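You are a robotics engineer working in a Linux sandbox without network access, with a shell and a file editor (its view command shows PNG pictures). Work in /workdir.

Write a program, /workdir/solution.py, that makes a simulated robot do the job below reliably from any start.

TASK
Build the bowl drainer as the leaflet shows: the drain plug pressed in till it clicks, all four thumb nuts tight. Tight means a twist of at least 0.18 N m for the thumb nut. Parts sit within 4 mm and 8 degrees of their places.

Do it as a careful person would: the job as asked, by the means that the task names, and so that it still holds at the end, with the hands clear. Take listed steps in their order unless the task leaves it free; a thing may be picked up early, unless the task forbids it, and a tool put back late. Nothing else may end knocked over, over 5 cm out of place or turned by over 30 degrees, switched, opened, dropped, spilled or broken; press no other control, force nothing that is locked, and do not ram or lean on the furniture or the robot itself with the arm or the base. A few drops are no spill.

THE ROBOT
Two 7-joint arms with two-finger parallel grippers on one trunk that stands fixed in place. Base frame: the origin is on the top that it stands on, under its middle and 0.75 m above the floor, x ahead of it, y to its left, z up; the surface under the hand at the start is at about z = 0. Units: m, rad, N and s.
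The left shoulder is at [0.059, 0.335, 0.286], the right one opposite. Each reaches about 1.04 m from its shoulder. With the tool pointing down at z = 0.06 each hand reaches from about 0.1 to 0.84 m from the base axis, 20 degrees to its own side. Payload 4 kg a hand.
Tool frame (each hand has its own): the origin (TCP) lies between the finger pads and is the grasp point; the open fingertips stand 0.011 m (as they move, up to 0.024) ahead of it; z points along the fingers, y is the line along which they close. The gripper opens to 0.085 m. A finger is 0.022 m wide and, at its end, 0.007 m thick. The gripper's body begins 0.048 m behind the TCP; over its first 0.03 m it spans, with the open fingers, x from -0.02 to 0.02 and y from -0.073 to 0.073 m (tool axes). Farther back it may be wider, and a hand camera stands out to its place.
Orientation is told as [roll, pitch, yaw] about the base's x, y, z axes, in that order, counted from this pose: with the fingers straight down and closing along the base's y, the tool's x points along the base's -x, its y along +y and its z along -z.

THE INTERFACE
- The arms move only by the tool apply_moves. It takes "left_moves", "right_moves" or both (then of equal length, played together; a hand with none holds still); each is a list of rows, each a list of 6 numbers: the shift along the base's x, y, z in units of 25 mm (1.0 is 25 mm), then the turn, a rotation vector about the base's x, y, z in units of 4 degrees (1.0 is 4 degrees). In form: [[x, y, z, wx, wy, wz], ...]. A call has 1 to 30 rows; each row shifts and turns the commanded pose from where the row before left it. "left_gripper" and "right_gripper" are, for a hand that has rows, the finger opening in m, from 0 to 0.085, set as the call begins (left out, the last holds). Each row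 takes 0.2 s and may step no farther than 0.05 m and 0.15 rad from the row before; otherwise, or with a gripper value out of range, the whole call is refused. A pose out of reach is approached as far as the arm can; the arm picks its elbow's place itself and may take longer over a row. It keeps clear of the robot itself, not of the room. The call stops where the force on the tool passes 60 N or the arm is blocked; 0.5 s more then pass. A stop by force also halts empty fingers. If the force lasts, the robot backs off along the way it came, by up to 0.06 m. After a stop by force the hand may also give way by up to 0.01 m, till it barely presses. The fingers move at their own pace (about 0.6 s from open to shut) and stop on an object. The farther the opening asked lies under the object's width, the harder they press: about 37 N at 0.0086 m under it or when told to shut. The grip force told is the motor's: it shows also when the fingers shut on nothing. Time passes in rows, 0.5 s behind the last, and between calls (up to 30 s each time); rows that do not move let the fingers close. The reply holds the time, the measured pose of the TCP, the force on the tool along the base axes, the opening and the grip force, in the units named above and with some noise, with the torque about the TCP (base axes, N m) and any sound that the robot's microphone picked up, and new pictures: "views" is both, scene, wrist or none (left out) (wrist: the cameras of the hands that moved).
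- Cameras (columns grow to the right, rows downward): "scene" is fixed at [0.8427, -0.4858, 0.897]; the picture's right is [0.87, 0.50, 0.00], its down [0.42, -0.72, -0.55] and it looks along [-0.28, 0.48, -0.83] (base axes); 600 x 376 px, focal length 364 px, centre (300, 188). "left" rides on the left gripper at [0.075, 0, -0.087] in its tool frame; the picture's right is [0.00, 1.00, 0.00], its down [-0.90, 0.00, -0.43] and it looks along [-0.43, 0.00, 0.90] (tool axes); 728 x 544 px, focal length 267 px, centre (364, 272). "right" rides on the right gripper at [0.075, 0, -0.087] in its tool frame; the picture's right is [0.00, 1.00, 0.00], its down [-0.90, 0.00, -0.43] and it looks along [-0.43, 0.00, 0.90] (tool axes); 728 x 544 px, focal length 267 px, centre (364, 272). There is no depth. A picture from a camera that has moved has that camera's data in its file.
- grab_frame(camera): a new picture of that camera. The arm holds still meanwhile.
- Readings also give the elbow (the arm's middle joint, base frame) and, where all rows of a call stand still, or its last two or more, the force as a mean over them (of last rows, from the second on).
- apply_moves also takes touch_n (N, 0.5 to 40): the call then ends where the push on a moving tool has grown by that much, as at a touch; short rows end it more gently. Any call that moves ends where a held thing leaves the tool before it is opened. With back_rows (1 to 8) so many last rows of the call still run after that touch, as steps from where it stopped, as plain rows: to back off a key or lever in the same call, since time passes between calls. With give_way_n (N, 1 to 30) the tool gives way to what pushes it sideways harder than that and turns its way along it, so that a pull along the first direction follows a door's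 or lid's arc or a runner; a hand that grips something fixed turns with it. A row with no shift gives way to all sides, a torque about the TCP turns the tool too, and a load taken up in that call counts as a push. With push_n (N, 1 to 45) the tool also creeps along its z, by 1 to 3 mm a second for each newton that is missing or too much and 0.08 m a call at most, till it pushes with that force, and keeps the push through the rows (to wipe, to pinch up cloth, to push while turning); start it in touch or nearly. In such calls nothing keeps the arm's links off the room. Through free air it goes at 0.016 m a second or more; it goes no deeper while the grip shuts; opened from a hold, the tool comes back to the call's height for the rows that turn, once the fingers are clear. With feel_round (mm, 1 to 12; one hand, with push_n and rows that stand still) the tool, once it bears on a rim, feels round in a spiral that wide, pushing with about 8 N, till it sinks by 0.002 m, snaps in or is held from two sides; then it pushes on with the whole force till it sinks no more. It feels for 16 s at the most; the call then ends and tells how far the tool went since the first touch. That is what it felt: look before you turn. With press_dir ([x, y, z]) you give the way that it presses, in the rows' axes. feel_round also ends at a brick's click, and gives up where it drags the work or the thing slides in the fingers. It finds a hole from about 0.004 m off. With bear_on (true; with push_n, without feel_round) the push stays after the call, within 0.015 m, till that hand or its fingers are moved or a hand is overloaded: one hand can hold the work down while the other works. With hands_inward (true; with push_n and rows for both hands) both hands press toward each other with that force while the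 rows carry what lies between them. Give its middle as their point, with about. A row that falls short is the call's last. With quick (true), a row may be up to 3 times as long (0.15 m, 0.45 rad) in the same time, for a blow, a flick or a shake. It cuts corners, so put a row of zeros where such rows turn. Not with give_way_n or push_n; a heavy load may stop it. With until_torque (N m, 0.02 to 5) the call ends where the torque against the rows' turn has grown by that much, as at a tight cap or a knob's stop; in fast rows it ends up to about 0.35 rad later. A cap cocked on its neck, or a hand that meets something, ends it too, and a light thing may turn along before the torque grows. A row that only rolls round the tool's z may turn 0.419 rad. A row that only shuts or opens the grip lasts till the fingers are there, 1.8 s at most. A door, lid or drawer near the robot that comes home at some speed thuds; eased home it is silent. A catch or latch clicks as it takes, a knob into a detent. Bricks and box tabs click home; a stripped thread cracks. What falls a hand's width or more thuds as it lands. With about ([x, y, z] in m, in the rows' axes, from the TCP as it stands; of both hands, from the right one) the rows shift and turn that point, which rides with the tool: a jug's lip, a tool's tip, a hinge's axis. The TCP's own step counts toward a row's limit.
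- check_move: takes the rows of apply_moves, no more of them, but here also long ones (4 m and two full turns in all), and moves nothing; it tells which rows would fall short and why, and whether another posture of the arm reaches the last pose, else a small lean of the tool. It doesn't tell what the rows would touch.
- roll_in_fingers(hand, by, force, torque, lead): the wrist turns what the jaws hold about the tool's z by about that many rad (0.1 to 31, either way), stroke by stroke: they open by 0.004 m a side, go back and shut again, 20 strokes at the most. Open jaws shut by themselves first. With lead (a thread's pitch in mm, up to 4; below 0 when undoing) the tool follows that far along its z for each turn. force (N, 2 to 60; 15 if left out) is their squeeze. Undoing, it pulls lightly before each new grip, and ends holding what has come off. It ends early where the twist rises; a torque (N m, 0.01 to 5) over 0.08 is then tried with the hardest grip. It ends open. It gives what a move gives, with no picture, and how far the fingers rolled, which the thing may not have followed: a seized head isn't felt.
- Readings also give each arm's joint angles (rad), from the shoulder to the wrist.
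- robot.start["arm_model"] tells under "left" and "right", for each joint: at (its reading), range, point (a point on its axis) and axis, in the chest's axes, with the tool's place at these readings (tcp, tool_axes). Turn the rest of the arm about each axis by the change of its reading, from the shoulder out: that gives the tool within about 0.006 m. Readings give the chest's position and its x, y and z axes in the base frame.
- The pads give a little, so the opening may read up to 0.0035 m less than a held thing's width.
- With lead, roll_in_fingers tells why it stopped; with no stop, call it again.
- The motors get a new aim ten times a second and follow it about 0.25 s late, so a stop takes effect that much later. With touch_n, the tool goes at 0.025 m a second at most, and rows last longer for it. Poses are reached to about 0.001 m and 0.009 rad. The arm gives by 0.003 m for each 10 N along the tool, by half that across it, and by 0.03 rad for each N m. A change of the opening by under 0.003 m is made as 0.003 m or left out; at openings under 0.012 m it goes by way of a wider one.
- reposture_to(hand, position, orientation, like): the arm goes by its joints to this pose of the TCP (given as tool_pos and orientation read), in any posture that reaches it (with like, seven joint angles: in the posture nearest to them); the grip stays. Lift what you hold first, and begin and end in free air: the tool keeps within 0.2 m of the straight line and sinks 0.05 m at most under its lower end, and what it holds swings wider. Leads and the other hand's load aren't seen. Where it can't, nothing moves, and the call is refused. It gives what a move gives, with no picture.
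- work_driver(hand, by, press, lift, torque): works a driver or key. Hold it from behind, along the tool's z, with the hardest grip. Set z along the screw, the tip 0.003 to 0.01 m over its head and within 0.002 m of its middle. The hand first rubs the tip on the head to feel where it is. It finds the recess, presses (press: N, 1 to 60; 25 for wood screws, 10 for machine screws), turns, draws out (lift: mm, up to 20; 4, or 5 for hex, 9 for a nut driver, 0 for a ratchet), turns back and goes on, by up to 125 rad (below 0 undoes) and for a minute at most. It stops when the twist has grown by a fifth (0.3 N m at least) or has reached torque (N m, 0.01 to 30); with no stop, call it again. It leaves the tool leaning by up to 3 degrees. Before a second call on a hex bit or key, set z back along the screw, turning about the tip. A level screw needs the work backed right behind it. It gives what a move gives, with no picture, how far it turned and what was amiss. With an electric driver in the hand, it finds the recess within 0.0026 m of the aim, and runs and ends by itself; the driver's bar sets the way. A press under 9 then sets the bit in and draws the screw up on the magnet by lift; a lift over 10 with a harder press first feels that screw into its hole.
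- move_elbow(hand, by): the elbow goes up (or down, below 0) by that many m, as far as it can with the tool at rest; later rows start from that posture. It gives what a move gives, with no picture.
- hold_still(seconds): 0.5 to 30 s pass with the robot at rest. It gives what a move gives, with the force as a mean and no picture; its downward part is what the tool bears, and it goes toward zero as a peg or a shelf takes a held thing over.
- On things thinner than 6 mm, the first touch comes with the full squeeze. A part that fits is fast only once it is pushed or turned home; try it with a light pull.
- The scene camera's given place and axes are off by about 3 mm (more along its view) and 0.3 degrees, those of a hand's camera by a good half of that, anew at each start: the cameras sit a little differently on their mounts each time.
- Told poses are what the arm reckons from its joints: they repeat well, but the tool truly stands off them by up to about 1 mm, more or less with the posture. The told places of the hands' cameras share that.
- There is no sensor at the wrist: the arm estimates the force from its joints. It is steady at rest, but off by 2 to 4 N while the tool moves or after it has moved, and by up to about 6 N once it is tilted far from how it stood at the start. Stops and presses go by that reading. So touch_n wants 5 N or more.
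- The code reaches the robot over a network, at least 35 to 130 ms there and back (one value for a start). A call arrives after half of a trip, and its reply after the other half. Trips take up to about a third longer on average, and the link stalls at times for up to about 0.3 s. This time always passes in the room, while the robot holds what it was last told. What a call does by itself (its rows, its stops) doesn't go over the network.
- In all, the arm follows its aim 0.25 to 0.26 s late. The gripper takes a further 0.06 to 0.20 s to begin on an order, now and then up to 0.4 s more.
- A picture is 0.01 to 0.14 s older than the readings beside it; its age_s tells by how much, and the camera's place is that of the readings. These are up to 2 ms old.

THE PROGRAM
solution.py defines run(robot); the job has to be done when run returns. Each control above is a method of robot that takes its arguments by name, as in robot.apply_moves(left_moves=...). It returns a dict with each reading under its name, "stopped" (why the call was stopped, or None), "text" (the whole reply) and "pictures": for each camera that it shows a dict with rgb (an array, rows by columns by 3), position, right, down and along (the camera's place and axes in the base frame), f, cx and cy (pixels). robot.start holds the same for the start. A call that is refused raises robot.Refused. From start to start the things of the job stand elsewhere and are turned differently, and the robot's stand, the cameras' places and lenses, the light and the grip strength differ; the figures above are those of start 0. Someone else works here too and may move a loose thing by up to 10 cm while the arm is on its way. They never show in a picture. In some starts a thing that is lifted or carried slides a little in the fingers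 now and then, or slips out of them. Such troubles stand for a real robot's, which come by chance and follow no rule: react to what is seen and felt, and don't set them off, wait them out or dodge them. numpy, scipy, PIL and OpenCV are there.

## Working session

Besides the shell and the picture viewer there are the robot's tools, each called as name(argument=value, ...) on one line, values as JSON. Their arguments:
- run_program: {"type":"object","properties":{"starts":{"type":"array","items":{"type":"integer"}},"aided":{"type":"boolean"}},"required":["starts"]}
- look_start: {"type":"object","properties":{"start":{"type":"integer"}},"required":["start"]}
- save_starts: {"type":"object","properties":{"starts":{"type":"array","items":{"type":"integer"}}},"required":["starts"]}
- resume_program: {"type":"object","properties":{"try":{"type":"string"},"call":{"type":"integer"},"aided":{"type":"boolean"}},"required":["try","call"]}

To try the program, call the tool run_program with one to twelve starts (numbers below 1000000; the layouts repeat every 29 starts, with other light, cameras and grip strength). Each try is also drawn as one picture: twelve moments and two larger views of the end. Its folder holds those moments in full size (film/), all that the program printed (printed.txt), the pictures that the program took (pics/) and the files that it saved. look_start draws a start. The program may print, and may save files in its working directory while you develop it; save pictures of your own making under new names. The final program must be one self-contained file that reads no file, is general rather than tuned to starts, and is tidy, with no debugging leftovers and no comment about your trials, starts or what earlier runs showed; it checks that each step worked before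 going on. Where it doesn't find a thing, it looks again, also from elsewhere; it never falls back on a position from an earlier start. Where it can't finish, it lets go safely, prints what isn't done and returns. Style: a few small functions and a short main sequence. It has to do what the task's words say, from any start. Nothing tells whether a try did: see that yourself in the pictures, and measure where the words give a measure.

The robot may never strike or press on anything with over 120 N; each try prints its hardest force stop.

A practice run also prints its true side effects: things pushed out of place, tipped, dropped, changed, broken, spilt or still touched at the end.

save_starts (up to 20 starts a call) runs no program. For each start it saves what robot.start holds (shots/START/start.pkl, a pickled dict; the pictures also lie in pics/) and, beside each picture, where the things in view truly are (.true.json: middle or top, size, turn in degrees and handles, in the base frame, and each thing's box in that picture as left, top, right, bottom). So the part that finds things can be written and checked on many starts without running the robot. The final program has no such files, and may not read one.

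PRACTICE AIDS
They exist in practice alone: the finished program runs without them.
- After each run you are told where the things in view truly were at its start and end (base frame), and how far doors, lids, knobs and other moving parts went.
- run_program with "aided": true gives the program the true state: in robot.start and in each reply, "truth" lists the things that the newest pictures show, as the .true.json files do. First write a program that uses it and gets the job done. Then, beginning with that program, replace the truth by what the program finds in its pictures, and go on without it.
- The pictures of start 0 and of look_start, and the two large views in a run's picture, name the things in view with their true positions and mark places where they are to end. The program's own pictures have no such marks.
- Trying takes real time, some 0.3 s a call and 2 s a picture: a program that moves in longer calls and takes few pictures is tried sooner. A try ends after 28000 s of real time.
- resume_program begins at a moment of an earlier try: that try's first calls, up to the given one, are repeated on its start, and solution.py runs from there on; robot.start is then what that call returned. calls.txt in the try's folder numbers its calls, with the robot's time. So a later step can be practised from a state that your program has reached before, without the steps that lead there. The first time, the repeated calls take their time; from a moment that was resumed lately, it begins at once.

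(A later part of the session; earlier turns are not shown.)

```bash
cd /workdir; cat src/c_parts.py src/g_arm.py; cat lib.py
```

```text
def finger_tip(gap):
    """How far the fingertips stand ahead of the tool's origin."""
    return np.sqrt(0.0575 ** 2 - (gap / 2 - 0.0055) ** 2) - 0.033


@functools.lru_cache(maxsize=None)
def gripper(gap):
    """The hand at an opening of so many mm, in the tool's frame."""
    shape, half, tip = Shape(), gap / 2, finger_tip(gap * MM) / MM
    for side in (-1, 1):
        def plate(width, *outline):
            shape.solid([(x, side * (half + y), tip - z) for x in (-width / 2, width / 2) for y, z in outline], DARK)
        plate(22, (0, 0), (7, 0), (7, 38), (0, 38))
        plate(15, (7, 10), (12, 11), (14, 45), (7, 45))
        plate(27, (3, 40), (13, 38), (31, 51), (31, 62), (3, 52))
        plate(39, (2, 42), (13, 42), (20 - half, 77 + tip), (7 - half, 77 + tip))
        plate(27, (20, 52), (31, 52), (58 - 0.7 * half, 88 + tip), (44 - 0.7 * half, 88 + tip))
    shape.solid(block(30, 36, -70, -48), DARK).solid(ring(76, -62, sides=8) + ring(94, -95, sides=8), DARK)
    return shape.done(5)


def wrist():
    """The wrist and its camera, in the tool's frame."""
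    return Shape().solid(ring(100, -95, sides=8) + ring(122, -130, sides=8) + ring(122, -350, sides=8), DARK).solid(
        block(66, 46, -125, -76, 62), DARK).done(8)


def finger_marks():
    """The bright strips and the dark holes on the open fingers, which show how the camera sits."""
    shape = Shape().solid(block(1, 1, -200, -199), DARK, False)
    for side in (-1, 1):
        strip = [(11, side * y, z) for y, z in ((44.11, -26.06), (44.11, 8.62), (49.56, 8.62), (49.56, -26.06))]
        shape.outline(strip[::side], (1, 0, 0), HOLE)
        for y, z in ((29.56, -57.66), (23.96, -64.22)):
            shape.outline([(19.5, side * y + a, z + b) for a, b, _ in ring(2.23, 0, sides=12)], (1, 0, 0), HOLE)
    return shape.done(1.5)


SOCKETS = [(x, y) for x in (70, -140) for y in (64, -64)]
RIBS = [(-87, 0), (-35, 0), (17, 0)]
POCKET, DRAIN = (123, 35), (123, -45)


def tray():
    shape = Shape().solid(block(319, 169, 0, 6), LIGHT, False)
    for side in (-1, 1):
        shape.solid(block(320, 4, 0, 15.6, 0, side * 83), LIGHT).solid(block(4, 162, 0, 15.6, side * 158), LIGHT)
        shape.solid(block(59, 3.2, 6, 18, POCKET[0], POCKET[1] + side * 27.9), LIGHT)
        shape.solid(block(3.2, 52.6, 6, 18, POCKET[0] + side * 27.9, POCKET[1]), LIGHT)
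    for spot in SOCKETS:
        shape.solid(block(24, 24, 6, 30, *spot), LIGHT).outline(rect(13.2, 13.2, 30, *spot), UP, HOLE)
    for spot in RIBS:
        shape.solid(rect(6, 28, 6, *spot) + rect(4.5, 27, 15, *spot), LIGHT)
    shape.solid(ring(30, 6, *DRAIN) + ring(30, 18, *DRAIN), LIGHT).outline(ring(20, 18, *DRAIN), UP, HOLE)
    shape.done().walls = shape.solids[1:]  # things may lie on its floor
    return shape


def hoop():
    half = [(0, 30, 14.6)] + [(0, 14.6 + 15.4 * np.cos(a), 50.9 + 15.4 * np.sin(a)) for a in np.arange(4) * np.pi / 6]
    path = half + [(0, -y, z) for _, y, z in half[::-1]]
    return Shape().solid(block(13.8, 71.8, 0, 14.6), TEAL).wire(path, 3.6, (1, 0, 0), LIGHT).done()


def plug():
    return Shape().solid(ring(29, 8) + ring(27.4, 20.8), DARK).solid(ring(17, 0) + ring(18.8, 8), DARK).done()


def holder():
    return Shape().solid(block(51.6, 51.6, 0, 69.5), TEAL).outline(rect(45.8, 45.8, 69.5), UP, LIGHT).done()


def divider():
    shape, plate = Shape(), rect(52.8, 3, 0) + block(60.8, 3, 8, 65.5) + rect(24.3, 3, 83.7)
    for yaw in (-np.pi / 4, np.pi / 4):
        shape.solid(carry(flat(yaw=yaw), plate), LIGHT)
    return shape.done()


def leg():
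    shape = Shape().solid(block(13.2, 13.2, 8.5, 119.8), LIGHT).solid(block(13, 13, 0, 8.5), LIGHT)
    return shape.wire([(0, 0, 119.8), (0, 0, 149)], 4.9, (1, 0, 0), STEEL).solid(ring(3, 149) + ring(3, 154), STEEL, False).done()


def shelf():
    shape = Shape()
    for y in (-64, 64):
        shape.solid(block(224.6, 15.2, 0, 11.3, 0, y), LIGHT).bore(7, 0, 11.3, 105, y).bore(7, 0, 11.3, -105, y)
    for x in np.arange(-4, 5) * 22:
        shape.wire([(x, -56.4, 7), (x, 56.4, 7)], 2.9, (1, 0, 0), LIGHT)
    return shape.done(3)


def rail():
    return Shape().solid(block(14.5, 145, 0, 12.9), LIGHT).bore(7.4, 0, 12.9, 0, 64).bore(7.4, 0, 12.9, 0, -64).done()


def nut():
    star = [point for k in range(8) for point in carry(flat(yaw=k * np.pi / 4), [
        (12.8, -0.85, 3.8), (12.8, 0.85, 3.8), (10.74, 4.45, 3.8)])]
    shape = Shape().solid(ring(23.2, 3.8) + ring(23.2, 16), TEAL, False).prism(star, 12.2, TEAL)
    shape.solid(ring(14.4, 0) + ring(14.4, 3.8), TEAL).bore(6.4, 0, 16).done(2)
    shape.worth[shape.colour == HOLE] *= 3  # where the hole shows tells best how the nut lies
    return shape


def mat():
    return Shape().solid(block(880, 320, 0, 6), DARK).done(6)



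# ---------------------------------------------------------------- the arms

WRIST, MARKS = wrist(), finger_marks()
DOWN = np.diag([-1.0, 1.0, -1.0])
OPEN = 0.085
HIGH = 0.36  # m: a hand at this height is over everything on the table


class Trouble(Exception):
    """A step did not go as planned and has to be begun again."""


class Stuck(Exception):
    """The job cannot be finished."""


def plumb(position, tool):
    """The pose at a position with the fingers straight down, turned like the tool."""
    return pose(position, righted(tool, 1)[:3, :3])


def righted(tool, share):
    """The pose with that share of the fingers' lean taken out."""
    return turned(tool, unit(np.cross(tool[:3, 2], -UP)) * angle(tool[:3, 2], -UP) * share, tool[:3, 3])


def backed_off(tool):
    """The pose from which the fingers slide onto a part that they take aslant, one under the other."""
    return shifted(tool, -tool[:3, 2] * 0.05 * abs(tool[2, 1]))


def between(first, second, step, rolls=0):
    """Tool poses from the first (left out) to the second, with so many whole rolls on the way."""
    swing = unit(np.cross(first[:3, 2], second[:3, 2])) * angle(first[:3, 2], second[:3, 2])
    roll = heading((rot(swing) @ first[:3, :3]).T @ second[:3, :3]) + 2 * np.pi * rolls
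    turn = np.hypot(np.linalg.norm(swing), roll)
    count = int(np.ceil(max(apart(first, second) / step, turn / min(0.14, 8 * step), 0.1)))
    return [pose(first[:3, 3] + share * (second - first)[:3, 3], rot(swing * share) @ first[:3, :3] @ rot(UP * roll * share))
            for share in np.arange(1, count + 1) / count]


class Arm:
    """One arm with its gripper and camera.

    load is the part that it carries, source where that came from and grip the opening on it. In the tool's
    frame, gripped is the part's pose as it was taken, held as it was last seen, and level the bench's lie then.
    ledge holds points along the leaflet's top, over which the upper arm has to pass, and give is how far
    the last push has left the arm's aim under the tool.
    """

    def __init__(self, robot, side):
        self.robot, self.side, self.shunned, self.clicks, self.ledge, self.give = robot, side, [], 0, None, 0.0
        self.load = self.source = self.grip = self.gripped = self.held = self.level = None
        model, start = robot.start["arm_model"][side], robot.start
        points, axes, tool_axes = (np.array(model[key]) for key in ("point", "axis", "tool_axes"))
        self.shoulder = points[1] + start["chest position"]
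        self.upper, self.fore = (np.linalg.norm(points[k + 2] - points[k]) for k in (1, 3))
        self.hand = np.linalg.norm(points[5] - model["tcp"])
        hinge = tool_axes @ np.cross(points[5] - points[3], tool_axes[2])
        self.swivel, self.spin = np.sign(axes[0][2]), -np.sign(axes[6] @ tool_axes[2])
        self.roll_zero = model["at"][6] - self.spin * np.arctan2(hinge[1], hinge[0])
        self.parking = pose(self.shoulder * [1, 1, 0] + [0.35, 0.28 * np.sign(self.shoulder[1]), HIGH], DOWN)
        self.mount = self.calibrate(start["pictures"][side])
        self.note(start)

    @staticmethod
    def calibrate(picture):
        """The camera's true place on the hand, from where the open fingers stand in its picture."""
        marks, quality = fit(MARKS, np.eye(4), [View(picture, CAMERA)], spread(2.5, 0.15), about=CAMERA[:3, 3])
        return inverse(marks) @ CAMERA if quality > 0.6 else CAMERA

    def note(self, reply):
        """Takes this arm's readings, and its picture if there is one, from a reply; gives the reason for a stop."""
        self.gap, self.joints, self.elbow = (reply[f"{self.side}_{name}"] for name in ("finger_gap", "joint angles", "elbow"))
        turn = Rotation.from_euler("xyz", reply[self.side + "_orientation"]).as_matrix() @ DOWN
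        picture, stopped = reply.get("pictures", {}).get(self.side), reply.get("stopped") or ""
        self.tool = pose(reply[self.side + "_tool_pos"], told_place(picture)[:3, :3] @ CAMERA[:3, :3].T if picture else turn)
        self.view = picture and View(picture, self.tool @ self.mount, self.tool, self.gap)
        self.clicks += any(sound in reply.get("text", "") for sound in ("click", "snap"))
        if self.load and ("left the tool" in stopped or self.gap < max(self.grip - 6 * MM, self.grip / 3)):
            thing, self.load = self.load, None
            thing.lose(self.tool[:3, 3])
            raise Trouble(f"the {thing.kind.name} slipped out of the fingers")
        return stopped

    def load_up(self, thing, hold):
        """Takes note of a part that the fingers have just closed on; they have centred it and set it square."""
        miss = inverse(self.tool) @ thing.place @ hold.tool
        self.gripped = self.held = pose(miss[:3, 3] * [1, 0, 1], rot(Y * rotvec(miss))) @ inverse(hold.tool)
        self.load, self.source, self.grip = thing, thing.place, self.gap
        thing.place, thing.views, thing.refuted = None, [], []
        self.level = inverse(self.tool) @ plumb(UP, self.tool)

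    def bodies(self, tool):
        """The shapes that ride along with the tool."""
        if self.load:
            return [(gripper(round(self.gap / MM)), tool), (WRIST, tool), (self.load.shape, tool @ self.held)]
        return [(gripper(85), shifted(tool, tool[:3, 2] * 0.013)), (WRIST, tool)]

    def reach(self, tool):
        """From the shoulder to the wrist."""
        return tool[:3, 3] - self.hand * tool[:3, 2] - self.shoulder

    def links(self, tool):
        """With the elbow up: the upper arm and the forearm, as vectors."""
        reach = self.reach(tool)
        distance = np.sqrt(reach @ reach)
        way = reach / distance
        along = min(1.0, max(-1.0, (self.upper ** 2 - self.fore ** 2 + distance ** 2) / (2 * distance * self.upper)))
        upper = self.upper * (way * along + (UP - way * way[2]) * np.sqrt((1 - along ** 2) / (1.0001 - way[2] ** 2)))
        return upper, reach - upper

    def posture(self, tool):
        """With the elbow up: the wrist's distance from the shoulder, its bend, and the last joint's angle."""
        upper, fore = self.links(tool)
        x, y, z = fore @ tool[:3, :3]
        roll = self.roll_zero + self.spin * np.arctan2(-x, y)
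        return np.linalg.norm(upper + fore), np.arctan2(np.hypot(x, y), z), (roll + np.pi) % (2 * np.pi) - np.pi

    def leeway(self, tool):
        """How far the upper arm's axis stays from the leaflet."""
        if self.ledge is None:
            return np.inf
        way, points = self.links(tool)[0] / self.upper, self.ledge - self.shoulder
        return np.linalg.norm(points - np.clip(points @ way, 0.05, self.upper)[:, None] * way, axis=1).min()

    def wrist_strain(self, tool):
        """How near the wrist comes to standing straight or bending upward, where the joints would swing round."""
        upper, fore = self.links(tool)
        across, ahead = unit(np.cross(upper, fore)), tool[:3, 2]
        slew = np.arctan2(abs(ahead @ across), ahead @ np.cross(across, fore) / self.fore)
        return max(0, slew - 1.2) / 0.15 + max(0, 0.55 - angle(ahead, fore)) / 0.1

    def strain(self, tool):
        """How awkward a pose is for this arm; infinite where it is out of reach."""
        distance, bend, roll = self.posture(tool)
        if not (0.26 < distance < 0.715 and bend < 1.92 and abs(roll) < 2.9 and tool[2, 2] < -0.4):
            return np.inf
        leeway, wrist, from_other_arm = self.leeway(tool), self.wrist_strain(tool), self.reach(tool) + 2 * self.shoulder * Y
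        if leeway < 0.064 or wrist > 4.2 or np.hypot(*from_other_arm[:2]) < 0.21 or apart(self.within_reach(tool), tool) > MM:
            return np.inf
        return (max(0, distance - 0.66) / 0.03 + max(0, 0.33 - distance) / 0.04 + max(0, 0.095 - leeway) / 0.006
                + max(0, 0.076 - leeway) / MM + max(0, bend - 1.7) / 0.1 + wrist + max(0, abs(roll) - 2.6) / 0.2 + abs(roll) / 20
                + sum(4 for other in self.shunned if np.hypot(*(tool - other)[:2, 3]) < 0.02 and twist(tool, other) < 0.15))

    def within_reach(self, tool):
        """The pose, moved in from beyond arm's length, or out from where the upper arm would lean back."""
        reach = self.reach(tool)
        radius = np.hypot(*reach[:2])
        inner = 0.04 + np.sqrt(max(self.fore ** 2 - (self.upper - reach[2]) ** 2, 0))
        outer = np.sqrt(max(0.718 ** 2 - reach[2] ** 2, 0.01))
        return shifted(tool, (np.clip(radius, inner, outer) / radius - 1) * reach * [1, 1, 0])

    def sweep(self, goal, posts):
        """The poses from here to a goal by way of some points, turning as the wrist and the last joint allow."""
        corners = np.array([self.tool[:3, 3], *posts, goal[:3, 3]])
        lengths = np.r_[0, np.cumsum(np.linalg.norm(np.diff(corners, axis=0), axis=1) + 1e-6)]

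        def poses(upright, rolls=0):
            turns = [self.tool] + between(self.tool, pose(corners[0] + X * lengths[-1], goal[:3, :3]), 0.04, rolls)
            return [pose([np.interp(share * lengths[-1], lengths, line) for line in corners.T],
                         righted(turn, upright * min(1, 3 * share, 3 - 3 * share))[:3, :3])
                    for share, turn in zip(np.linspace(0, 1, len(turns)), turns)]
        upright = min((0, 1), key=lambda upright: max(map(self.wrist_strain, poses(upright))) + 0.3 * upright)
        rolls = np.unwrap([self.joints[6]] + [self.posture(tool)[2] for tool in poses(upright)])
        return poses(upright, self.spin * np.round(rolls[-1] / (2 * np.pi)))

    def follow(self, path, gap=None, look=False, rest=0, **feeling):
        """Moves through the poses and then stands for some rows; tells whether what it was to feel for ended that."""
        rows = [np.r_[(b - a)[:3, 3] / 0.025, np.degrees(rotvec(b[:3, :3] @ a[:3, :3].T)) / 4].tolist()
                for a, b in zip([self.tool] + path, path)] + [[0.0] * 6] * (rest + look)
        options = {} if gap is None else {self.side + "_gripper": float(np.clip(gap, 0, OPEN))}
        for first in range(0, len(rows), 30):
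            if look and first + 30 >= len(rows):
                options["views"] = "wrist"
            stopped = self.note(self.robot.apply_moves(**{self.side + "_moves": rows[first:first + 30]}, **options, **feeling))
            if stopped and (not feeling or "blocked" in stopped):
                self.shunned += [self.tool] + path[-1:]
                raise Trouble(f"the {self.side} arm was stopped: {stopped}")
            if stopped:
                return True
        return False

    def go(self, *goals, step=0.015, **options):
        """Moves in straight lines through the goals."""
        return self.follow([tool for a, b in zip((self.tool,) + goals, goals) for tool in between(a, b, step)], **options)

    def press(self, force, rows, **options):
        """Pushes straight down with a force."""
        self.give = force * 0.6 * MM
        return self.follow([], rest=rows, push_n=force, press_dir=[0, 0, -1], **options)

    def rise(self, *goals, **options):
        """Moves through the goals, making up for the give of the last push."""
        give, self.give = self.give, 0.0
        self.go(*(shifted(goal, UP * give) for goal in goals), **options)

    def wound_up(self):
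        """Whether the upper arm leans back or the wrist has turned over."""
        return self.joints[1] < -0.15 or abs(self.joints[4]) > 2.4 or self.joints[5] < 0.1

    def repose(self, goal):
        """Goes to a pose by the joints, with the elbow up, if there is a way."""
        x, y, _ = self.reach(goal)
        like = [float(self.swivel * np.arctan2(y, x)), 0.5, 0.0, 1.3, 0.0, 1.3, float(self.posture(goal)[2])]
        turn = Rotation.from_matrix(goal[:3, :3] @ DOWN).as_euler("xyz").tolist()
        with contextlib.suppress(self.robot.Refused):
            self.note(self.robot.reposture_to(hand=self.side, position=goal[:3, 3].tolist(), orientation=turn, like=like))

    def lift_elbow(self):
        """Brings the elbow back up where it has sagged to one side."""
        sag = self.shoulder + self.links(self.tool)[0] - self.elbow
        if np.linalg.norm(sag) > 0.06:
            with contextlib.suppress(self.robot.Refused):
                self.note(self.robot.move_elbow(hand=self.side, by=float(max(sag[2], 0) + 0.01)))

    def at(self, goal, distance=5 * MM, turn=0.05):
        return apart(self.tool, goal) < distance and twist(self.tool, goal) < turn
import os,sys
os.environ['OMP_NUM_THREADS']='1';os.environ['OPENBLAS_NUM_THREADS']='1'
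import glob
exec(compile(''.join(open(f).read() for f in sorted(glob.glob('/workdir/src/[a-z]_*.py'))),'/workdir/all.py','exec'))
open('/workdir/all.py','w').write(''.join(open(f).read() for f in sorted(glob.glob('/workdir/src/[a-z]_*.py'))))
cv2.setNumThreads(1)
from dev import *
from mont import mont
def draw(v,items,scale=2,gamma=1):
    im=cv2.resize((255*(v.image[:,:,::-1].clip(0,255)/255)**gamma).astype('u1'),None,fx=scale,fy=scale,interpolation=cv2.INTER_CUBIC)
    for sh,T in items:
        e=v.edges(sh,T,[(m,U) for m,U in items if U is not T],3000)
        for p in e.pixels: cv2.circle(im,tuple(((p+.5)*scale*8-4).astype(int)),5,(0,0,255),-1,shift=3)
    return im
def start_views(st):
    S=start(st);V=[View(S['pictures']['scene'],told_place(S['pictures']['scene']))]
    M=finger_marks();M.middle=CAMERA[:3,3]
    for side in('left','right'):
        p=S['pictures'][side];tool=pose(S[side+'_tool_pos'],told_place(p)[:3,:3]@CAMERA[:3,:3].T)
        P,q=fit(M,np.eye(4),[View(p,CAMERA)],spread(2.5,.15))
        V.append(View(p,tool@inverse(P)@CAMERA,tool,S[side+'_finger_gap']))
    return V
def log(*a): print(*a)
_mounts={}
def run_view(run,name,gap=.085):
    side=name.split('_')[1]
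    if (run,side) not in _mounts: _mounts[run,side]=Arm.calibrate(load_pic(f'/workdir/runs/{run}/pics/000_{side}.png'))
    p=load_pic(f'/workdir/runs/{run}/pics/{name}.png');tool=told_place(p)@inverse(CAMERA)
    return View(p,tool@_mounts[run,side],tool,gap)
def zoom(v,items,point,r=55,scale=5,gamma=.55):
    im=draw(v,items,scale,gamma);x,y=(v.project(np.array(point))[0]*scale).astype(int);R=r*scale
    return cv2.copyMakeBorder(im,R,R,R,R,cv2.BORDER_CONSTANT)[y:y+2*R,x:x+2*R]
import re
def call_pics(run):
    files=sorted(f[:-4] for f in os.listdir(f'/workdir/runs/{run}/pics') if f.endswith('.png') and not f.startswith('000'))
    calls=[int(l[1:].split()[0]) for l in open(f'/workdir/runs/{run}/printed.txt') if l.startswith('#') and "'views'" in l]
    return dict(zip(calls,files))
```

```bash
cd /workdir; ls runs/015_start31351 runs/015_start31351/film; sed -n 175,200p runs/015_start31351/calls.txt | cut -c1-260; ls runs/015_start31351/pics | grep png | sed -n 100,200p | tr '\n' ' '
```

```text
runs/015_start31351:
calls.txt
film
film.png
pics
printed.txt
solution.py

runs/015_start31351/film:
00_0s.png
01_40s.png
02_68s.png
03_146s.png
04_185s.png
05_274s.png
06_339s.png
07_492s.png
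08_618s.png
09_879s.png
10_1042s.png
11_1190s.png
175 445.1 s apply_moves
176 446.7 s apply_moves
177 448.1 s apply_moves
178 453.1 s apply_moves
179 454.2 s move_elbow
180 455.2 s apply_moves
181 460.8 s apply_moves
182 462.0 s apply_moves
183 463.5 s apply_moves
184 465.5 s apply_moves
185 467.2 s apply_moves
186 471.2 s apply_moves
187 472.7 s apply_moves
188 473.9 s apply_moves
189 491.8 s apply_moves
190 493.0 s apply_moves
191 521.0 s apply_moves
192 522.2 s apply_moves
193 548.8 s apply_moves
194 550.0 s apply_moves
195 580.1 s apply_moves
196 581.3 s apply_moves
197 597.6 s apply_moves
198 598.8 s apply_moves
199 617.7 s apply_moves
200 618.9 s apply_moves
```

```bash
cd /workdir; ls runs/015_start31351/pics | grep png | tr '\n' ' '; cat src/a_geom.py src/b_shape.py src/d_view.py src/e_find.py
```

```text
000_left.png 000_right.png 000_scene.png 011_right.png 016_right.png 019_right.png 022_right.png 024_right.png 033_left.png 036_left.png 039_left.png 047_right.png 055_right.png 059_right.png 061_right.png 063_right.png 070_right.png 074_right.png 075_right.png 080_right.png 086_right.png 092_right.png 093_right.png 102_left.png 108_left.png 112_left.png 113_left.png 116_left.png 122_left.png 123_left.png 128_left.png 129_left.png 131_left.png 137_left.png 141_left.png 143_left.png 149_right.png 155_right.png 160_right.png 161_right.png 164_right.png 172_right.png 176_right.png 177_right.png 184_left.png 192_left.png 193_left.png 197_left.png 198_left.png 200_left.png 206_left.png 210_left.png 211_left.png 217_right.png 223_right.png 226_right.png 229_right.png 232_right.png 235_right.png 237_right.png 240_right.png 243_right.png 245_right.png 248_right.png 250_right.png 252_right.png 258_left.png 264_right.png 272_left.png 274_left.png 281_right.png 283_right.png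 285_right.png 289_left.png 291_left.png 293_left.png 296_left.png 298_left.png 301_left.png 303_left.png 310_right.png 314_right.png 318_right.png 320_right.png 322_right.png 324_right.png 327_right.png 332_left.png 334_left.png 341_right.png 350_left.png 353_left.png 359_right.png 361_right.png 363_right.png 368_left.png 370_left.png 372_left.png """Builds the bowl drainer of the leaflet with two arms and their hand cameras."""
import collections
import contextlib
import copy
import functools
import itertools

import cv2
import numpy as np
from scipy.spatial import ConvexHull
from scipy.spatial.transform import Rotation

MM = 1e-3
UP = np.array([0.0, 0.0, 1.0])


# ---------------------------------------------------------------- poses

def rot(vector):
    return cv2.Rodrigues(np.asarray(vector, float))[0]


def rotvec(matrix):
    return Rotation.from_matrix(matrix[:3, :3]).as_rotvec()


def pose(position=(0, 0, 0), rotation=None):
    frame = np.eye(4)
    frame[:3, 3] = position
    if rotation is not None:
        frame[:3, :3] = rotation
    return frame


def flat(x=0.0, y=0.0, z=0.0, yaw=0.0):
    return pose((x, y, z), rot(UP * yaw))


def inverse(frame):
    return pose(-frame[:3, :3].T @ frame[:3, 3], frame[:3, :3].T)


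def carry(frame, points):
    return np.asarray(points, float) @ frame[:3, :3].T + frame[:3, 3]


def shifted(frame, shift):
    return pose(frame[:3, 3] + shift, frame[:3, :3])


def at_height(frame, height):
    return shifted(frame, UP * (height - frame[2, 3]))


def turned(frame, vector, about):
    """The frame, turned by a rotation vector about a point."""
    rotation = rot(vector)
    return pose(about + rotation @ (frame[:3, 3] - about), rotation @ frame[:3, :3])


def unit(vector):
    return vector / (np.linalg.norm(vector, axis=-1, keepdims=True) + 1e-12)


def angle(first, second):
    return np.arccos(np.clip(unit(first) @ unit(second), -1, 1))


def heading(frame):
    return np.arctan2(frame[1, 0], frame[0, 0])


def apart(first, second):
    return np.linalg.norm(first[:3, 3] - second[:3, 3])


def twist(first, second):
    return np.linalg.norm(rotvec(first[:3, :3] @ second[:3, :3].T))


# ---------------------------------------------------------------- shapes (drawn in mm)

LIGHT, TEAL, DARK, HOLE, STEEL = range(5)


def rect(size_x, size_y, z, x=0.0, y=0.0):
    return [(x + a * size_x / 2, y + b * size_y / 2, z) for a, b in ((-1, -1), (1, -1), (1, 1), (-1, 1))]


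def ring(diameter, z, x=0.0, y=0.0, sides=16):
    turns = np.arange(sides) * 2 * np.pi / sides
    return [(x + diameter / 2 * np.cos(a), y + diameter / 2 * np.sin(a), z) for a in turns]


def block(size_x, size_y, low, high, x=0.0, y=0.0):
    return rect(size_x, size_y, low, x, y) + rect(size_x, size_y, high, x, y)


class Shape:
    """Convex solids, with the edges that a camera can see on them."""

    def __init__(self):
        self.solids, self.edges = [], []

    def solid(self, corners, colour, edges=True):
        corners = np.array(corners, float) * MM
        hull = ConvexHull(corners)
        _, first = np.unique(hull.equations.round(5) + 0.0, axis=0, return_index=True)
        self.solids.append((hull.equations[first], corners[hull.vertices], colour))
        for face, others in enumerate(hull.neighbors if edges else []):
            for k, other in enumerate(others):
                normals = hull.equations[[face, other], :3]
                if other > face and normals[0] @ normals[1] < 0.9999:
                    self.edges.append((*corners[np.delete(hull.simplices[face], k)], *normals, colour))
        return self

    def outline(self, corners, normal, colour):
        """A closed line on a face, counter-clockwise seen from outside."""
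        corners, normal = np.array(corners, float) * MM, np.array(normal, float)
        for start, end in zip(corners, np.roll(corners, -1, 0)):
            self.edges.append((start, end, normal, normal, colour))
        return self

    def prism(self, corners, height, colour):
        """The edges of an upright prism whose counter-clockwise outline need not be convex."""
        corners = np.array(corners, float) * MM
        ends, rise = np.roll(corners, -1, 0), UP * height * MM
        sides = unit(np.cross(ends - corners, UP))
        for start, end, side, before in zip(corners, ends, sides, np.roll(sides, 1, 0)):
            self.edges += [(start, end, side, -UP, colour), (start + rise, end + rise, side, UP, colour),
                           (start, start + rise, side, before, colour)]
        return self

    def bore(self, diameter, low, high, x=0.0, y=0.0):
        self.outline(ring(diameter, high, x, y, 12), UP, HOLE)
        return self.outline(ring(diameter, low, x, y, 12)[::-1], -UP, HOLE)

    def wire(self, path, diameter, across, colour):
        """A round wire along a path that lies square to the direction across."""
        path, across = np.array(path, float), np.array(across, float)
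        for start, end in zip(path, path[1:]):
            other = np.cross(unit(end - start), across)
            spokes = [across * np.cos(a) + other * np.sin(a) for a in np.arange(12) * np.pi / 6]
            self.solid([p + s * diameter / 2 for p in (start, end) for s in spokes[::2]], colour, False)
            for k, spoke in enumerate(spokes):
                normals = unit(spoke + spokes[k - 1]), unit(spoke + spokes[(k + 1) % 12])
                ends = [(p + spoke * diameter * 0.505) * MM for p in (start, end)]
                self.edges.append((*ends, *normals, colour))
        return self

    def done(self, spacing=2.5):
        """Spreads points along the edges."""
        starts, ends, left, right, colour = (np.array(column) for column in zip(*self.edges))
        lengths = np.linalg.norm(ends - starts, axis=1) / MM
        counts = np.ceil(lengths / spacing - 0.01).astype(int)
        edge = np.repeat(np.arange(len(counts)), counts)
        share = np.concatenate([(np.arange(n) + 0.5) / n for n in counts])
        self.points = starts[edge] + share[:, None] * (ends - starts)[edge]
        self.along, self.colour = unit(ends - starts)[edge], colour[edge]
        self.left, self.right = left[edge], right[edge]
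        self.worth = (np.minimum(1, np.sqrt(20 / lengths)) * lengths / counts / spacing)[edge]
        self.sharp = (self.left * self.right).sum(1)
        self.sharp = (self.sharp < 0.8) | (self.sharp > 0.9999)
        self.corners = np.vstack([corners for _, corners, _ in self.solids])
        self.low, self.high = self.corners.min(0), self.corners.max(0)
        self.middle, self.walls = (self.low + self.high) / 2, self.solids
        cells = np.vstack([self.corners, self.points])
        cells = cells[np.unique(np.round(cells / (1.5 * spacing * MM)), axis=0, return_index=True)[1]]
        self.probes = np.vstack([cells] + [(corners[::3] + corners.mean(0)) / 2 for _, corners, _ in self.solids])
        self.radius = np.linalg.norm(self.corners - self.middle, axis=1).max()
        self.planes = np.vstack([planes for planes, _, _ in self.solids]).astype(np.float32)
        self.firsts = np.cumsum([0] + [len(planes) for planes, _, _ in self.solids[:-1]])
        return self

    def crossings(self, points, rays, margin=-0.1 * MM):
        """How far along each ray it enters and leaves each solid (all in the shape's frame)."""
        height = self.planes[:, :3] @ points.T.astype(np.float32) + self.planes[:, 3:] - margin
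        rate = self.planes[:, :3] @ rays.T.astype(np.float32) + 1e-9
        crossing = -height / rate
        return (np.maximum.reduceat(np.where(rate < 0, crossing, 0), self.firsts),
                np.minimum.reduceat(np.where(rate > 0, crossing, 1), self.firsts))

    def hides(self, points, eye):
        """Which of the points lie behind a solid, seen from the eye (both in the shape's frame)."""
        rays, offsets = unit(eye - points), self.middle - points
        near = np.linalg.norm(offsets - (offsets * rays).sum(1, keepdims=True) * rays, axis=1) < self.radius
        hidden = np.zeros(len(points), bool)
        if near.any():
            enter, leave = self.crossings(points[near], rays[near])
            hidden[near] = (leave > np.maximum(enter, 0)).any(0)
        return hidden

    def top_under(self, points, place, margin=0.0):
        """The height of the placed shape's top at these points of the bench; 0 beside it."""
        enter, leave = self.crossings(carry(inverse(place), points * [1, 1, 0] + UP / 2), -place[2:3, :3], margin)
        return np.where(leave > enter, 0.5 - enter, 0).max(0)

    def clearance(self, points):
        """About how far each point (in the shape's frame) lies outside the solids."""
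        height = self.planes[:, :3] @ points.T.astype(np.float32) + self.planes[:, 3:]
        return np.maximum.reduceat(height, self.firsts).min(0)


# ---------------------------------------------------------------- seeing

CAMERA = pose((0.0751, 0, -0.0873), np.array([[0, -0.90251, -0.43067], [1, 0, 0], [0, -0.43067, 0.90251]]))
SWELL = 0.5  # px by which blur and glare may make an outline look wider or narrower


def told_place(picture):
    axes = np.column_stack([picture["right"], picture["down"], picture["along"]])
    return pose(picture["position"], Rotation.from_matrix(axes).as_matrix())


def tealness(colours):
    return np.clip((colours[..., 1] - colours[..., 0]) / (colours[..., 1] + 8) * 4 - 0.8, 0, 1)


class View:
    """One picture, with the camera's place and the parts of it that the own hand leaves free."""

    def __init__(self, picture, frame, tool=None, gap=None):
        self.frame, self.back, self.tool = frame, inverse(frame), tool
        self.focal, self.centre = picture["f"], np.array([picture["cx"], picture["cy"]]) - 0.5
        self.image = cv2.GaussianBlur(np.asarray(picture["rgb"], np.float32), (0, 0), 0.6)
        self.size, self.gain = np.array(self.image.shape[1::-1]), 1
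        self.free = np.zeros(self.image.shape[:2], np.uint8)
        self.free[2:-2, 2:-2] = 1
        if tool is not None:
            self.free = self.without([(gripper(round(gap / MM)), tool)], 2)

    def softened(self):
        """The same view, smoother and more sensitive, so that faint edges stand out of the grain."""
        view = copy.copy(self)
        view.image, view.gain = cv2.GaussianBlur(self.image, (0, 0), 1.1), 3
        return view

    def suited_to(self, shape):
        return self.softened if (shape.colour == DARK).all() else self

    def project(self, points):
        local = carry(self.back, points)
        depth = np.maximum(local[..., 2], 0.005)
        return local[..., :2] / depth[..., None] * self.focal + self.centre, depth

    def without(self, bodies, margin):
        """The free part of the picture, less what these placed shapes cover."""
        free = self.free.copy()
        for shape, place in bodies:
            for _, corners, _ in shape.walls:
                outline = cv2.convexHull(self.project(carry(place, corners))[0].round().astype(np.int32))
                cv2.fillConvexPoly(free, outline, 0)
                cv2.polylines(free, [outline], True, 0, 2 * margin)
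        return free

    def shows(self, shape, place):
        """The share of a shape that lies in the free part of the picture."""
        return self.pick(self.free, self.project(carry(place, shape.points[::7]))[0]).mean()

    def pick(self, table, pixels):
        """The table's entries at these pixels; those outside the picture get its border's."""
        spots = np.clip(pixels + 0.5, 0, self.size - 1).astype(np.int32)
        return table[spots[..., 1], spots[..., 0]]

    def sample(self, pixels):
        return cv2.remap(self.image, pixels.astype(np.float32), None, cv2.INTER_LINEAR, borderMode=cv2.BORDER_REPLICATE)

    def edges(self, shape, place, others=(), most=400):
        """The edge points of a shape that this picture would show."""
        eye = self.frame[:3, 3]
        own_eye = carry(inverse(place), eye)
        rays = unit(own_eye - shape.points)
        left, right = (shape.left * rays).sum(1), (shape.right * rays).sum(1)
        rim = left * right < 0
        shown = np.flatnonzero(rim | shape.sharp & (np.minimum(left, right) > 0.12))
        pixels, _ = self.project(carry(place, shape.points[shown]))
        shown = shown[self.pick(self.free, pixels) > 0]
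        shown = shown[np.unique(np.linspace(0, len(shown) - 1, min(len(shown), int(1.5 * most))).astype(int))]
        shown = shown[~shape.hides(shape.points[shown], own_eye)]
        for other, where in in_the_way(others, carry(place, shape.middle), shape.radius, eye):
            back = inverse(where)
            shown = shown[~other.hides(carry(back @ place, shape.points[shown]), carry(back, eye))]
        return Edges(self.suited_to(shape), shape, place, shown, rim[shown])


def in_the_way(bodies, middle, radius, eye):
    """Those placed shapes that may stand between a ball and the eye."""
    for shape, place in bodies:
        offset, ray = carry(place, shape.middle) - middle, eye - middle
        if np.linalg.norm(offset - np.clip(offset @ ray / (ray @ ray), 0, 1) * ray) < radius + shape.radius:
            yield shape, place


class Edges:
    """Edge points in one picture, with the way out of the shape across each."""

    def __init__(self, view, shape, place, shown, rim):
        points, along, colour = shape.points[shown], shape.along[shown], shape.colour[shown]
        outward = np.where((colour == HOLE)[:, None], np.cross(along, shape.left[shown]),
                           shape.left[shown] + shape.right[shown])
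        self.view, self.colour, self.rim = view, colour, rim
        self.points = carry(place, points)
        self.pixels, self.depth = view.project(self.points)
        step = view.project(carry(place, points + along * MM))[0] - self.pixels
        out = view.project(carry(place, points + outward * 0.1 * MM))[0] - self.pixels
        self.tangent = unit(step)
        self.normal = self.tangent[:, ::-1] * [1, -1]
        self.normal *= np.where((self.normal * out).sum(1, keepdims=True) < 0, -1, 1)
        self.weight = np.clip(np.linalg.norm(step, axis=1) * self.depth / (view.focal * MM), 0, 1)
        self.weight *= np.where(rim | (colour == HOLE), 1.0, 0.5) * shape.worth[shown]

    def slopes(self, about):
        """How far each point moves across its edge (px) with a shift, and a turn about a point."""
        frame = self.view.frame
        lean = (self.normal * (self.pixels - self.view.centre)).sum(1, keepdims=True)
        shift = (self.view.focal * self.normal @ frame[:3, :2].T - lean * frame[:3, 2]) / self.depth[:, None]
        return np.hstack([shift, np.cross(self.points - about, shift)])

    def contrast(self, reach):
        """The picture's contrast across each edge, at whole pixels from -reach to reach."""
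        line = self.pixels[:, None] + np.arange(-reach - 1, reach + 2)[:, None] * self.normal[:, None]
        colours = sum(self.view.sample(line + side * self.tangent[:, None]) for side in (-1.2, 0, 1.2)) / 3
        fall = colours[:, :-2] - colours[:, 2:]
        strength = np.sqrt((fall ** 2).mean(2))
        wrong = np.where((self.colour == HOLE)[:, None], fall.sum(2) > 0,
                         (self.rim & (self.colour == TEAL))[:, None] & (fall[..., 1] - fall[..., 0] < 0.5))
        level = (2.0 + 0.035 * cv2.blur(colours[:, 1:-1].mean(2), (4 * self.view.gain - 3, 1))) / self.view.gain
        return np.where(wrong, 0.15, 1) * strength / level * self.view.pick(self.view.free, line[:, 1:-1])

    def painted(self):
        """Whether the picture has the shape's colour just inside each point of its outline."""
        inner, outer = self.view.sample(self.pixels[:, None] + np.array([[-2.0], [2.5]]) * self.normal[:, None]).swapaxes(0, 1)
        ratio, teal = (inner.mean(1) + 4) / (outer.mean(1) + 4), tealness(inner) > 0.2
        return ~self.rim | np.select([self.colour == TEAL, self.colour == LIGHT, self.colour == DARK],
                                     [teal, (ratio > 0.5) & ~teal, (ratio < 1.2) & ~teal], True)

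    def match(self, reach):
        """The offset (px) of the picture's edge that best goes with each point, and the trust in it."""
        span = int(np.ceil(2 * reach)) + 1
        contrast = self.contrast(span)
        before, here, after = contrast[:, :-2], contrast[:, 1:-1], contrast[:, 2:]
        offsets = np.arange(1 - span, span) + 0.5 * (after - before) / np.maximum(2 * here - before - after, 1e-6)
        trust = np.where((here >= before) & (here > after), here ** 2 / (here ** 2 + 1.5 ** 2), 0)
        trust *= np.exp(-0.5 * (offsets / reach) ** 2)
        best = np.arange(len(trust)), trust.argmax(1)
        return np.where(trust[best] > 0, offsets[best], 0), trust[best]


def nudged(place, change, about):
    return shifted(turned(place, change[3:], about), change[:3])


def spread(shift, turn, frame=None):
    """A matrix whose columns are the likely errors of a pose: mm and degrees, in a frame's axes."""
    sizes = np.diag(np.r_[np.broadcast_to(shift, 3) * MM, np.radians(np.broadcast_to(turn, 3))])
    return sizes if frame is None else np.kron(np.eye(2), frame[:3, :3]) @ sizes


def best_change(sets, about, errors, rng):
    """Searches the changes of a pose, in units of its likely errors, for the best lie on the pictures' edges."""
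    slopes = np.vstack([edges.slopes(about) for edges in sets]) @ errors
    weight = np.concatenate([edges.weight for edges in sets]).astype(np.float32)
    reach = int(np.clip(3 * np.median(np.linalg.norm(slopes, axis=1)), 4, 40))
    contrast = np.vstack([edges.contrast(reach) for edges in sets])
    worth = (contrast ** 2 / (contrast ** 2 + 2.5 ** 2)).astype(np.float32)
    worth = np.pad(worth, ((0, 0), (1, 1)), constant_values=worth.mean())
    rows = np.arange(len(worth)) * worth.shape[1]
    tries = rng.normal(size=(1200, 6))
    for size in (0.4, 0.2, 0.1, 0.05, 0):
        table = cv2.GaussianBlur(worth, (0, 1), max(0.3, size * reach / 6), borderType=cv2.BORDER_REPLICATE).ravel()
        spots = np.clip((tries @ slopes.T).astype(np.float32) + (reach + 1.5), 0, 2 * reach + 2).astype(np.int32)
        score = table[spots + rows] @ weight / weight.sum() - 0.002 * (tries ** 2).sum(1)
        best = tries[np.argsort(-score)[:20]]
        tries = np.vstack([best, np.repeat(best, 20, 0) + size * rng.normal(size=(400, 6))])
    return best[0]


def quality_of(fitted):
    return fitted[1]


def fit(shape, guess, views, errors, others=(), search=True, about=None):
    """The pose near a guess in which a shape's edges lie on those of the pictures, and how well they do."""
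    place, total, rng, quality = guess, np.zeros(6), np.random.default_rng(0), 0.0
    about = carry(guess, shape.middle) if about is None else about
    for reach in [0, 0][:2 * search] + [2.0, 1.5, 1.2, 1.0]:
        most = (500 if reach else 250) // len(views) + 30
        sets = [edges for edges in (view.edges(shape, place, others, most) for view in views) if len(edges.rim)]
        if sum(len(edges.rim) for edges in sets) < 12:
            return place, 0.0
        if reach:
            slopes = np.vstack([np.c_[edges.slopes(about) @ errors, SWELL * edges.rim] for edges in sets])
            weight = np.concatenate([edges.weight for edges in sets])
            offsets, trust = np.hstack([edges.match(reach) for edges in sets])
            quality = trust * np.concatenate([edges.painted() for edges in sets]) @ weight / weight.sum()
            weighted = slopes.T * trust * weight * min(1.0, 100 / weight.sum()) * 2
            total += np.linalg.solve(weighted @ slopes + np.eye(7), weighted @ offsets - np.r_[total, 0])[:6]
        else:
            size = 0.35 if total.any() else 1.0
            total += size * best_change(sets, about, errors * size, rng)
        place = nudged(guess, errors @ total, about)
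    return place, quality


# ---------------------------------------------------------------- finding things

class Evidence:
    """What several pictures show at each height over a patch of the table, laid out as maps."""

    def __init__(self, views, known, frame, size, cell=2 * MM):
        self.views = [(view, view.without(known, view.gain)) for view in views]
        self.frame, self.cell, self.levels = frame, cell, {}
        self.counts = np.round(np.array(size) / cell).astype(int)
        self.corner = -np.array(size) / 2

    def level(self, height):
        """Maps at a height (mm): edges facing eight ways, then teal and bright."""
        if height not in self.levels:
            maps, weights = np.zeros((10, *self.counts[::-1]), np.float32), 0.15
            grid = np.array([[self.cell, 0, self.corner[0]], [0, self.cell, self.corner[1]], [0, 0, height * MM], [0, 0, 1]])
            for view, unknown in self.views:
                lens = np.array([[view.focal, 0, view.centre[0]], [0, view.focal, view.centre[1]], [0, 0, 1]])
                warp = lens @ (view.back @ self.frame)[:3] @ grid
                depth = warp[2] @ np.stack(np.broadcast_arrays(*np.ogrid[:self.counts[1], :self.counts[0]][::-1], 1), 1)
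                image, free = (cv2.warpPerspective(source, warp, tuple(self.counts), flags=cv2.WARP_INVERSE_MAP | cv2.INTER_LINEAR)
                               for source in (view.image, unknown))
                weight = (free * (depth > 0.03) / (0.5 + (depth / 0.4) ** 2)).astype(np.float32)
                maps += weight * self.features(image, view.gain)
                weights = weights + weight
            self.levels[height] = (maps / weights * 255).astype(np.uint8)
        return self.levels[height]

    @staticmethod
    def features(image, gain):
        grey = image @ np.float32([0.45, 0.35, 0.2])
        dx, dy = (cv2.Sobel(grey, cv2.CV_32F, *way) / (4 * (2 + 0.035 * grey)) for way in ((1, 0), (0, 1)))
        power = dx * dx + dy * dy + 1e-6
        strength = 1 / (power + (2.0 / gain) ** 2) / power ** 2
        maps = []
        for way in np.arange(8) * np.pi / 8:
            across = (np.float32(np.cos(way)) * dx + np.float32(np.sin(way)) * dy) ** 2
            maps.append(across * across * across * strength)
        ratio = (grey + 3) / (cv2.blur(grey, (25, 25)) + 3)
        return np.array(maps + [tealness(image), np.clip(ratio * 2 - 1.2, 0, 1)])

    def candidates(self, shape, rest, turn, count, allowed=None):
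        """The likeliest poses of a shape that lies as in rest, turned about the vertical by up to turn."""
        points, ways, tops, colours = template(shape, rest)
        step = min(np.radians(15), 2.2 * self.cell / np.linalg.norm(points[:, :2], axis=1).max())
        margin = int(np.abs(points[:, :2]).max() * 1.5 / self.cell) + 2
        heights = (np.round(np.r_[points[:, 2], tops[:, 2]] / (4 * MM)) * 4 + 2).astype(int)
        padded = {h: np.pad(self.level(h), ((0, 0), (margin, margin), (margin, margin))) for h in set(heights)}
        best, best_yaw = np.zeros(self.counts[::-1], np.uint16), np.zeros(self.counts[::-1], np.float32)
        for yaw in np.linspace(0, turn, int(np.ceil(turn / step)), endpoint=False):
            cells = np.round(carry(flat(yaw=yaw), np.vstack([points, tops]))[:, :2] / self.cell).astype(int) + margin
            layers = np.r_[np.round((ways + yaw) / (np.pi / 8)).astype(int) % 8, 8 + colours]
            score = np.zeros_like(best)
            for (x, y), height, layer in zip(cells, heights, layers):
                score += padded[height][layer, y:y + best.shape[0], x:x + best.shape[1]]
            best_yaw[score > best] = yaw
            best = np.maximum(best, score)
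        if allowed:
            rows, columns = np.indices(best.shape)
            best *= allowed(carry(self.frame, np.dstack([self.corner + np.dstack([columns, rows]) * self.cell, 0 * rows])))
        rows, columns = np.nonzero(best == cv2.dilate(best, np.ones((9, 9), np.uint8)))
        order = np.argsort(-best[rows, columns].astype(int))[:count]
        return [(best[y, x] / 255 / len(heights),
                 self.frame @ flat(*(self.corner + np.array([x, y]) * self.cell), 0, best_yaw[y, x]) @ rest)
                for y, x in zip(rows[order], columns[order])]


def template(shape, rest, count=48):
    """A shape from above: edge points with the ways they face, and points on its top with their colours."""
    eye = carry(inverse(rest), UP * 10)
    left, right = (shape.left @ rest[2, :3]), (shape.right @ rest[2, :3])
    along = shape.along @ rest[:3, :3].T
    good = (np.maximum(left, right) > 0.1) & ((np.minimum(left, right) < 0.1) | shape.sharp) & (np.abs(along[:, 2]) < 0.8)
    good &= ~shape.hides(shape.points, eye) & (shape.colour != STEEL)
    shares = np.cumsum(shape.worth * good)
    chosen = np.searchsorted(shares, (np.arange(count) + 0.5) / count * shares[-1])
    points = carry(rest, shape.points[chosen])
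    inside = shape.points[chosen] - 2.5 * MM * np.where((left < right)[chosen, None], shape.left[chosen], shape.right[chosen])
    colour = shape.solids[0][2]
    painted = np.flatnonzero((shape.colour[chosen] == colour) & (colour != DARK) & (shape.clearance(inside) < 0.5 * MM))[::2]
    ways = np.arctan2(along[chosen, 1], along[chosen, 0]) + np.pi / 2
    return points, ways, carry(rest, inside[painted]), np.full(len(painted), int(colour == LIGHT))
```

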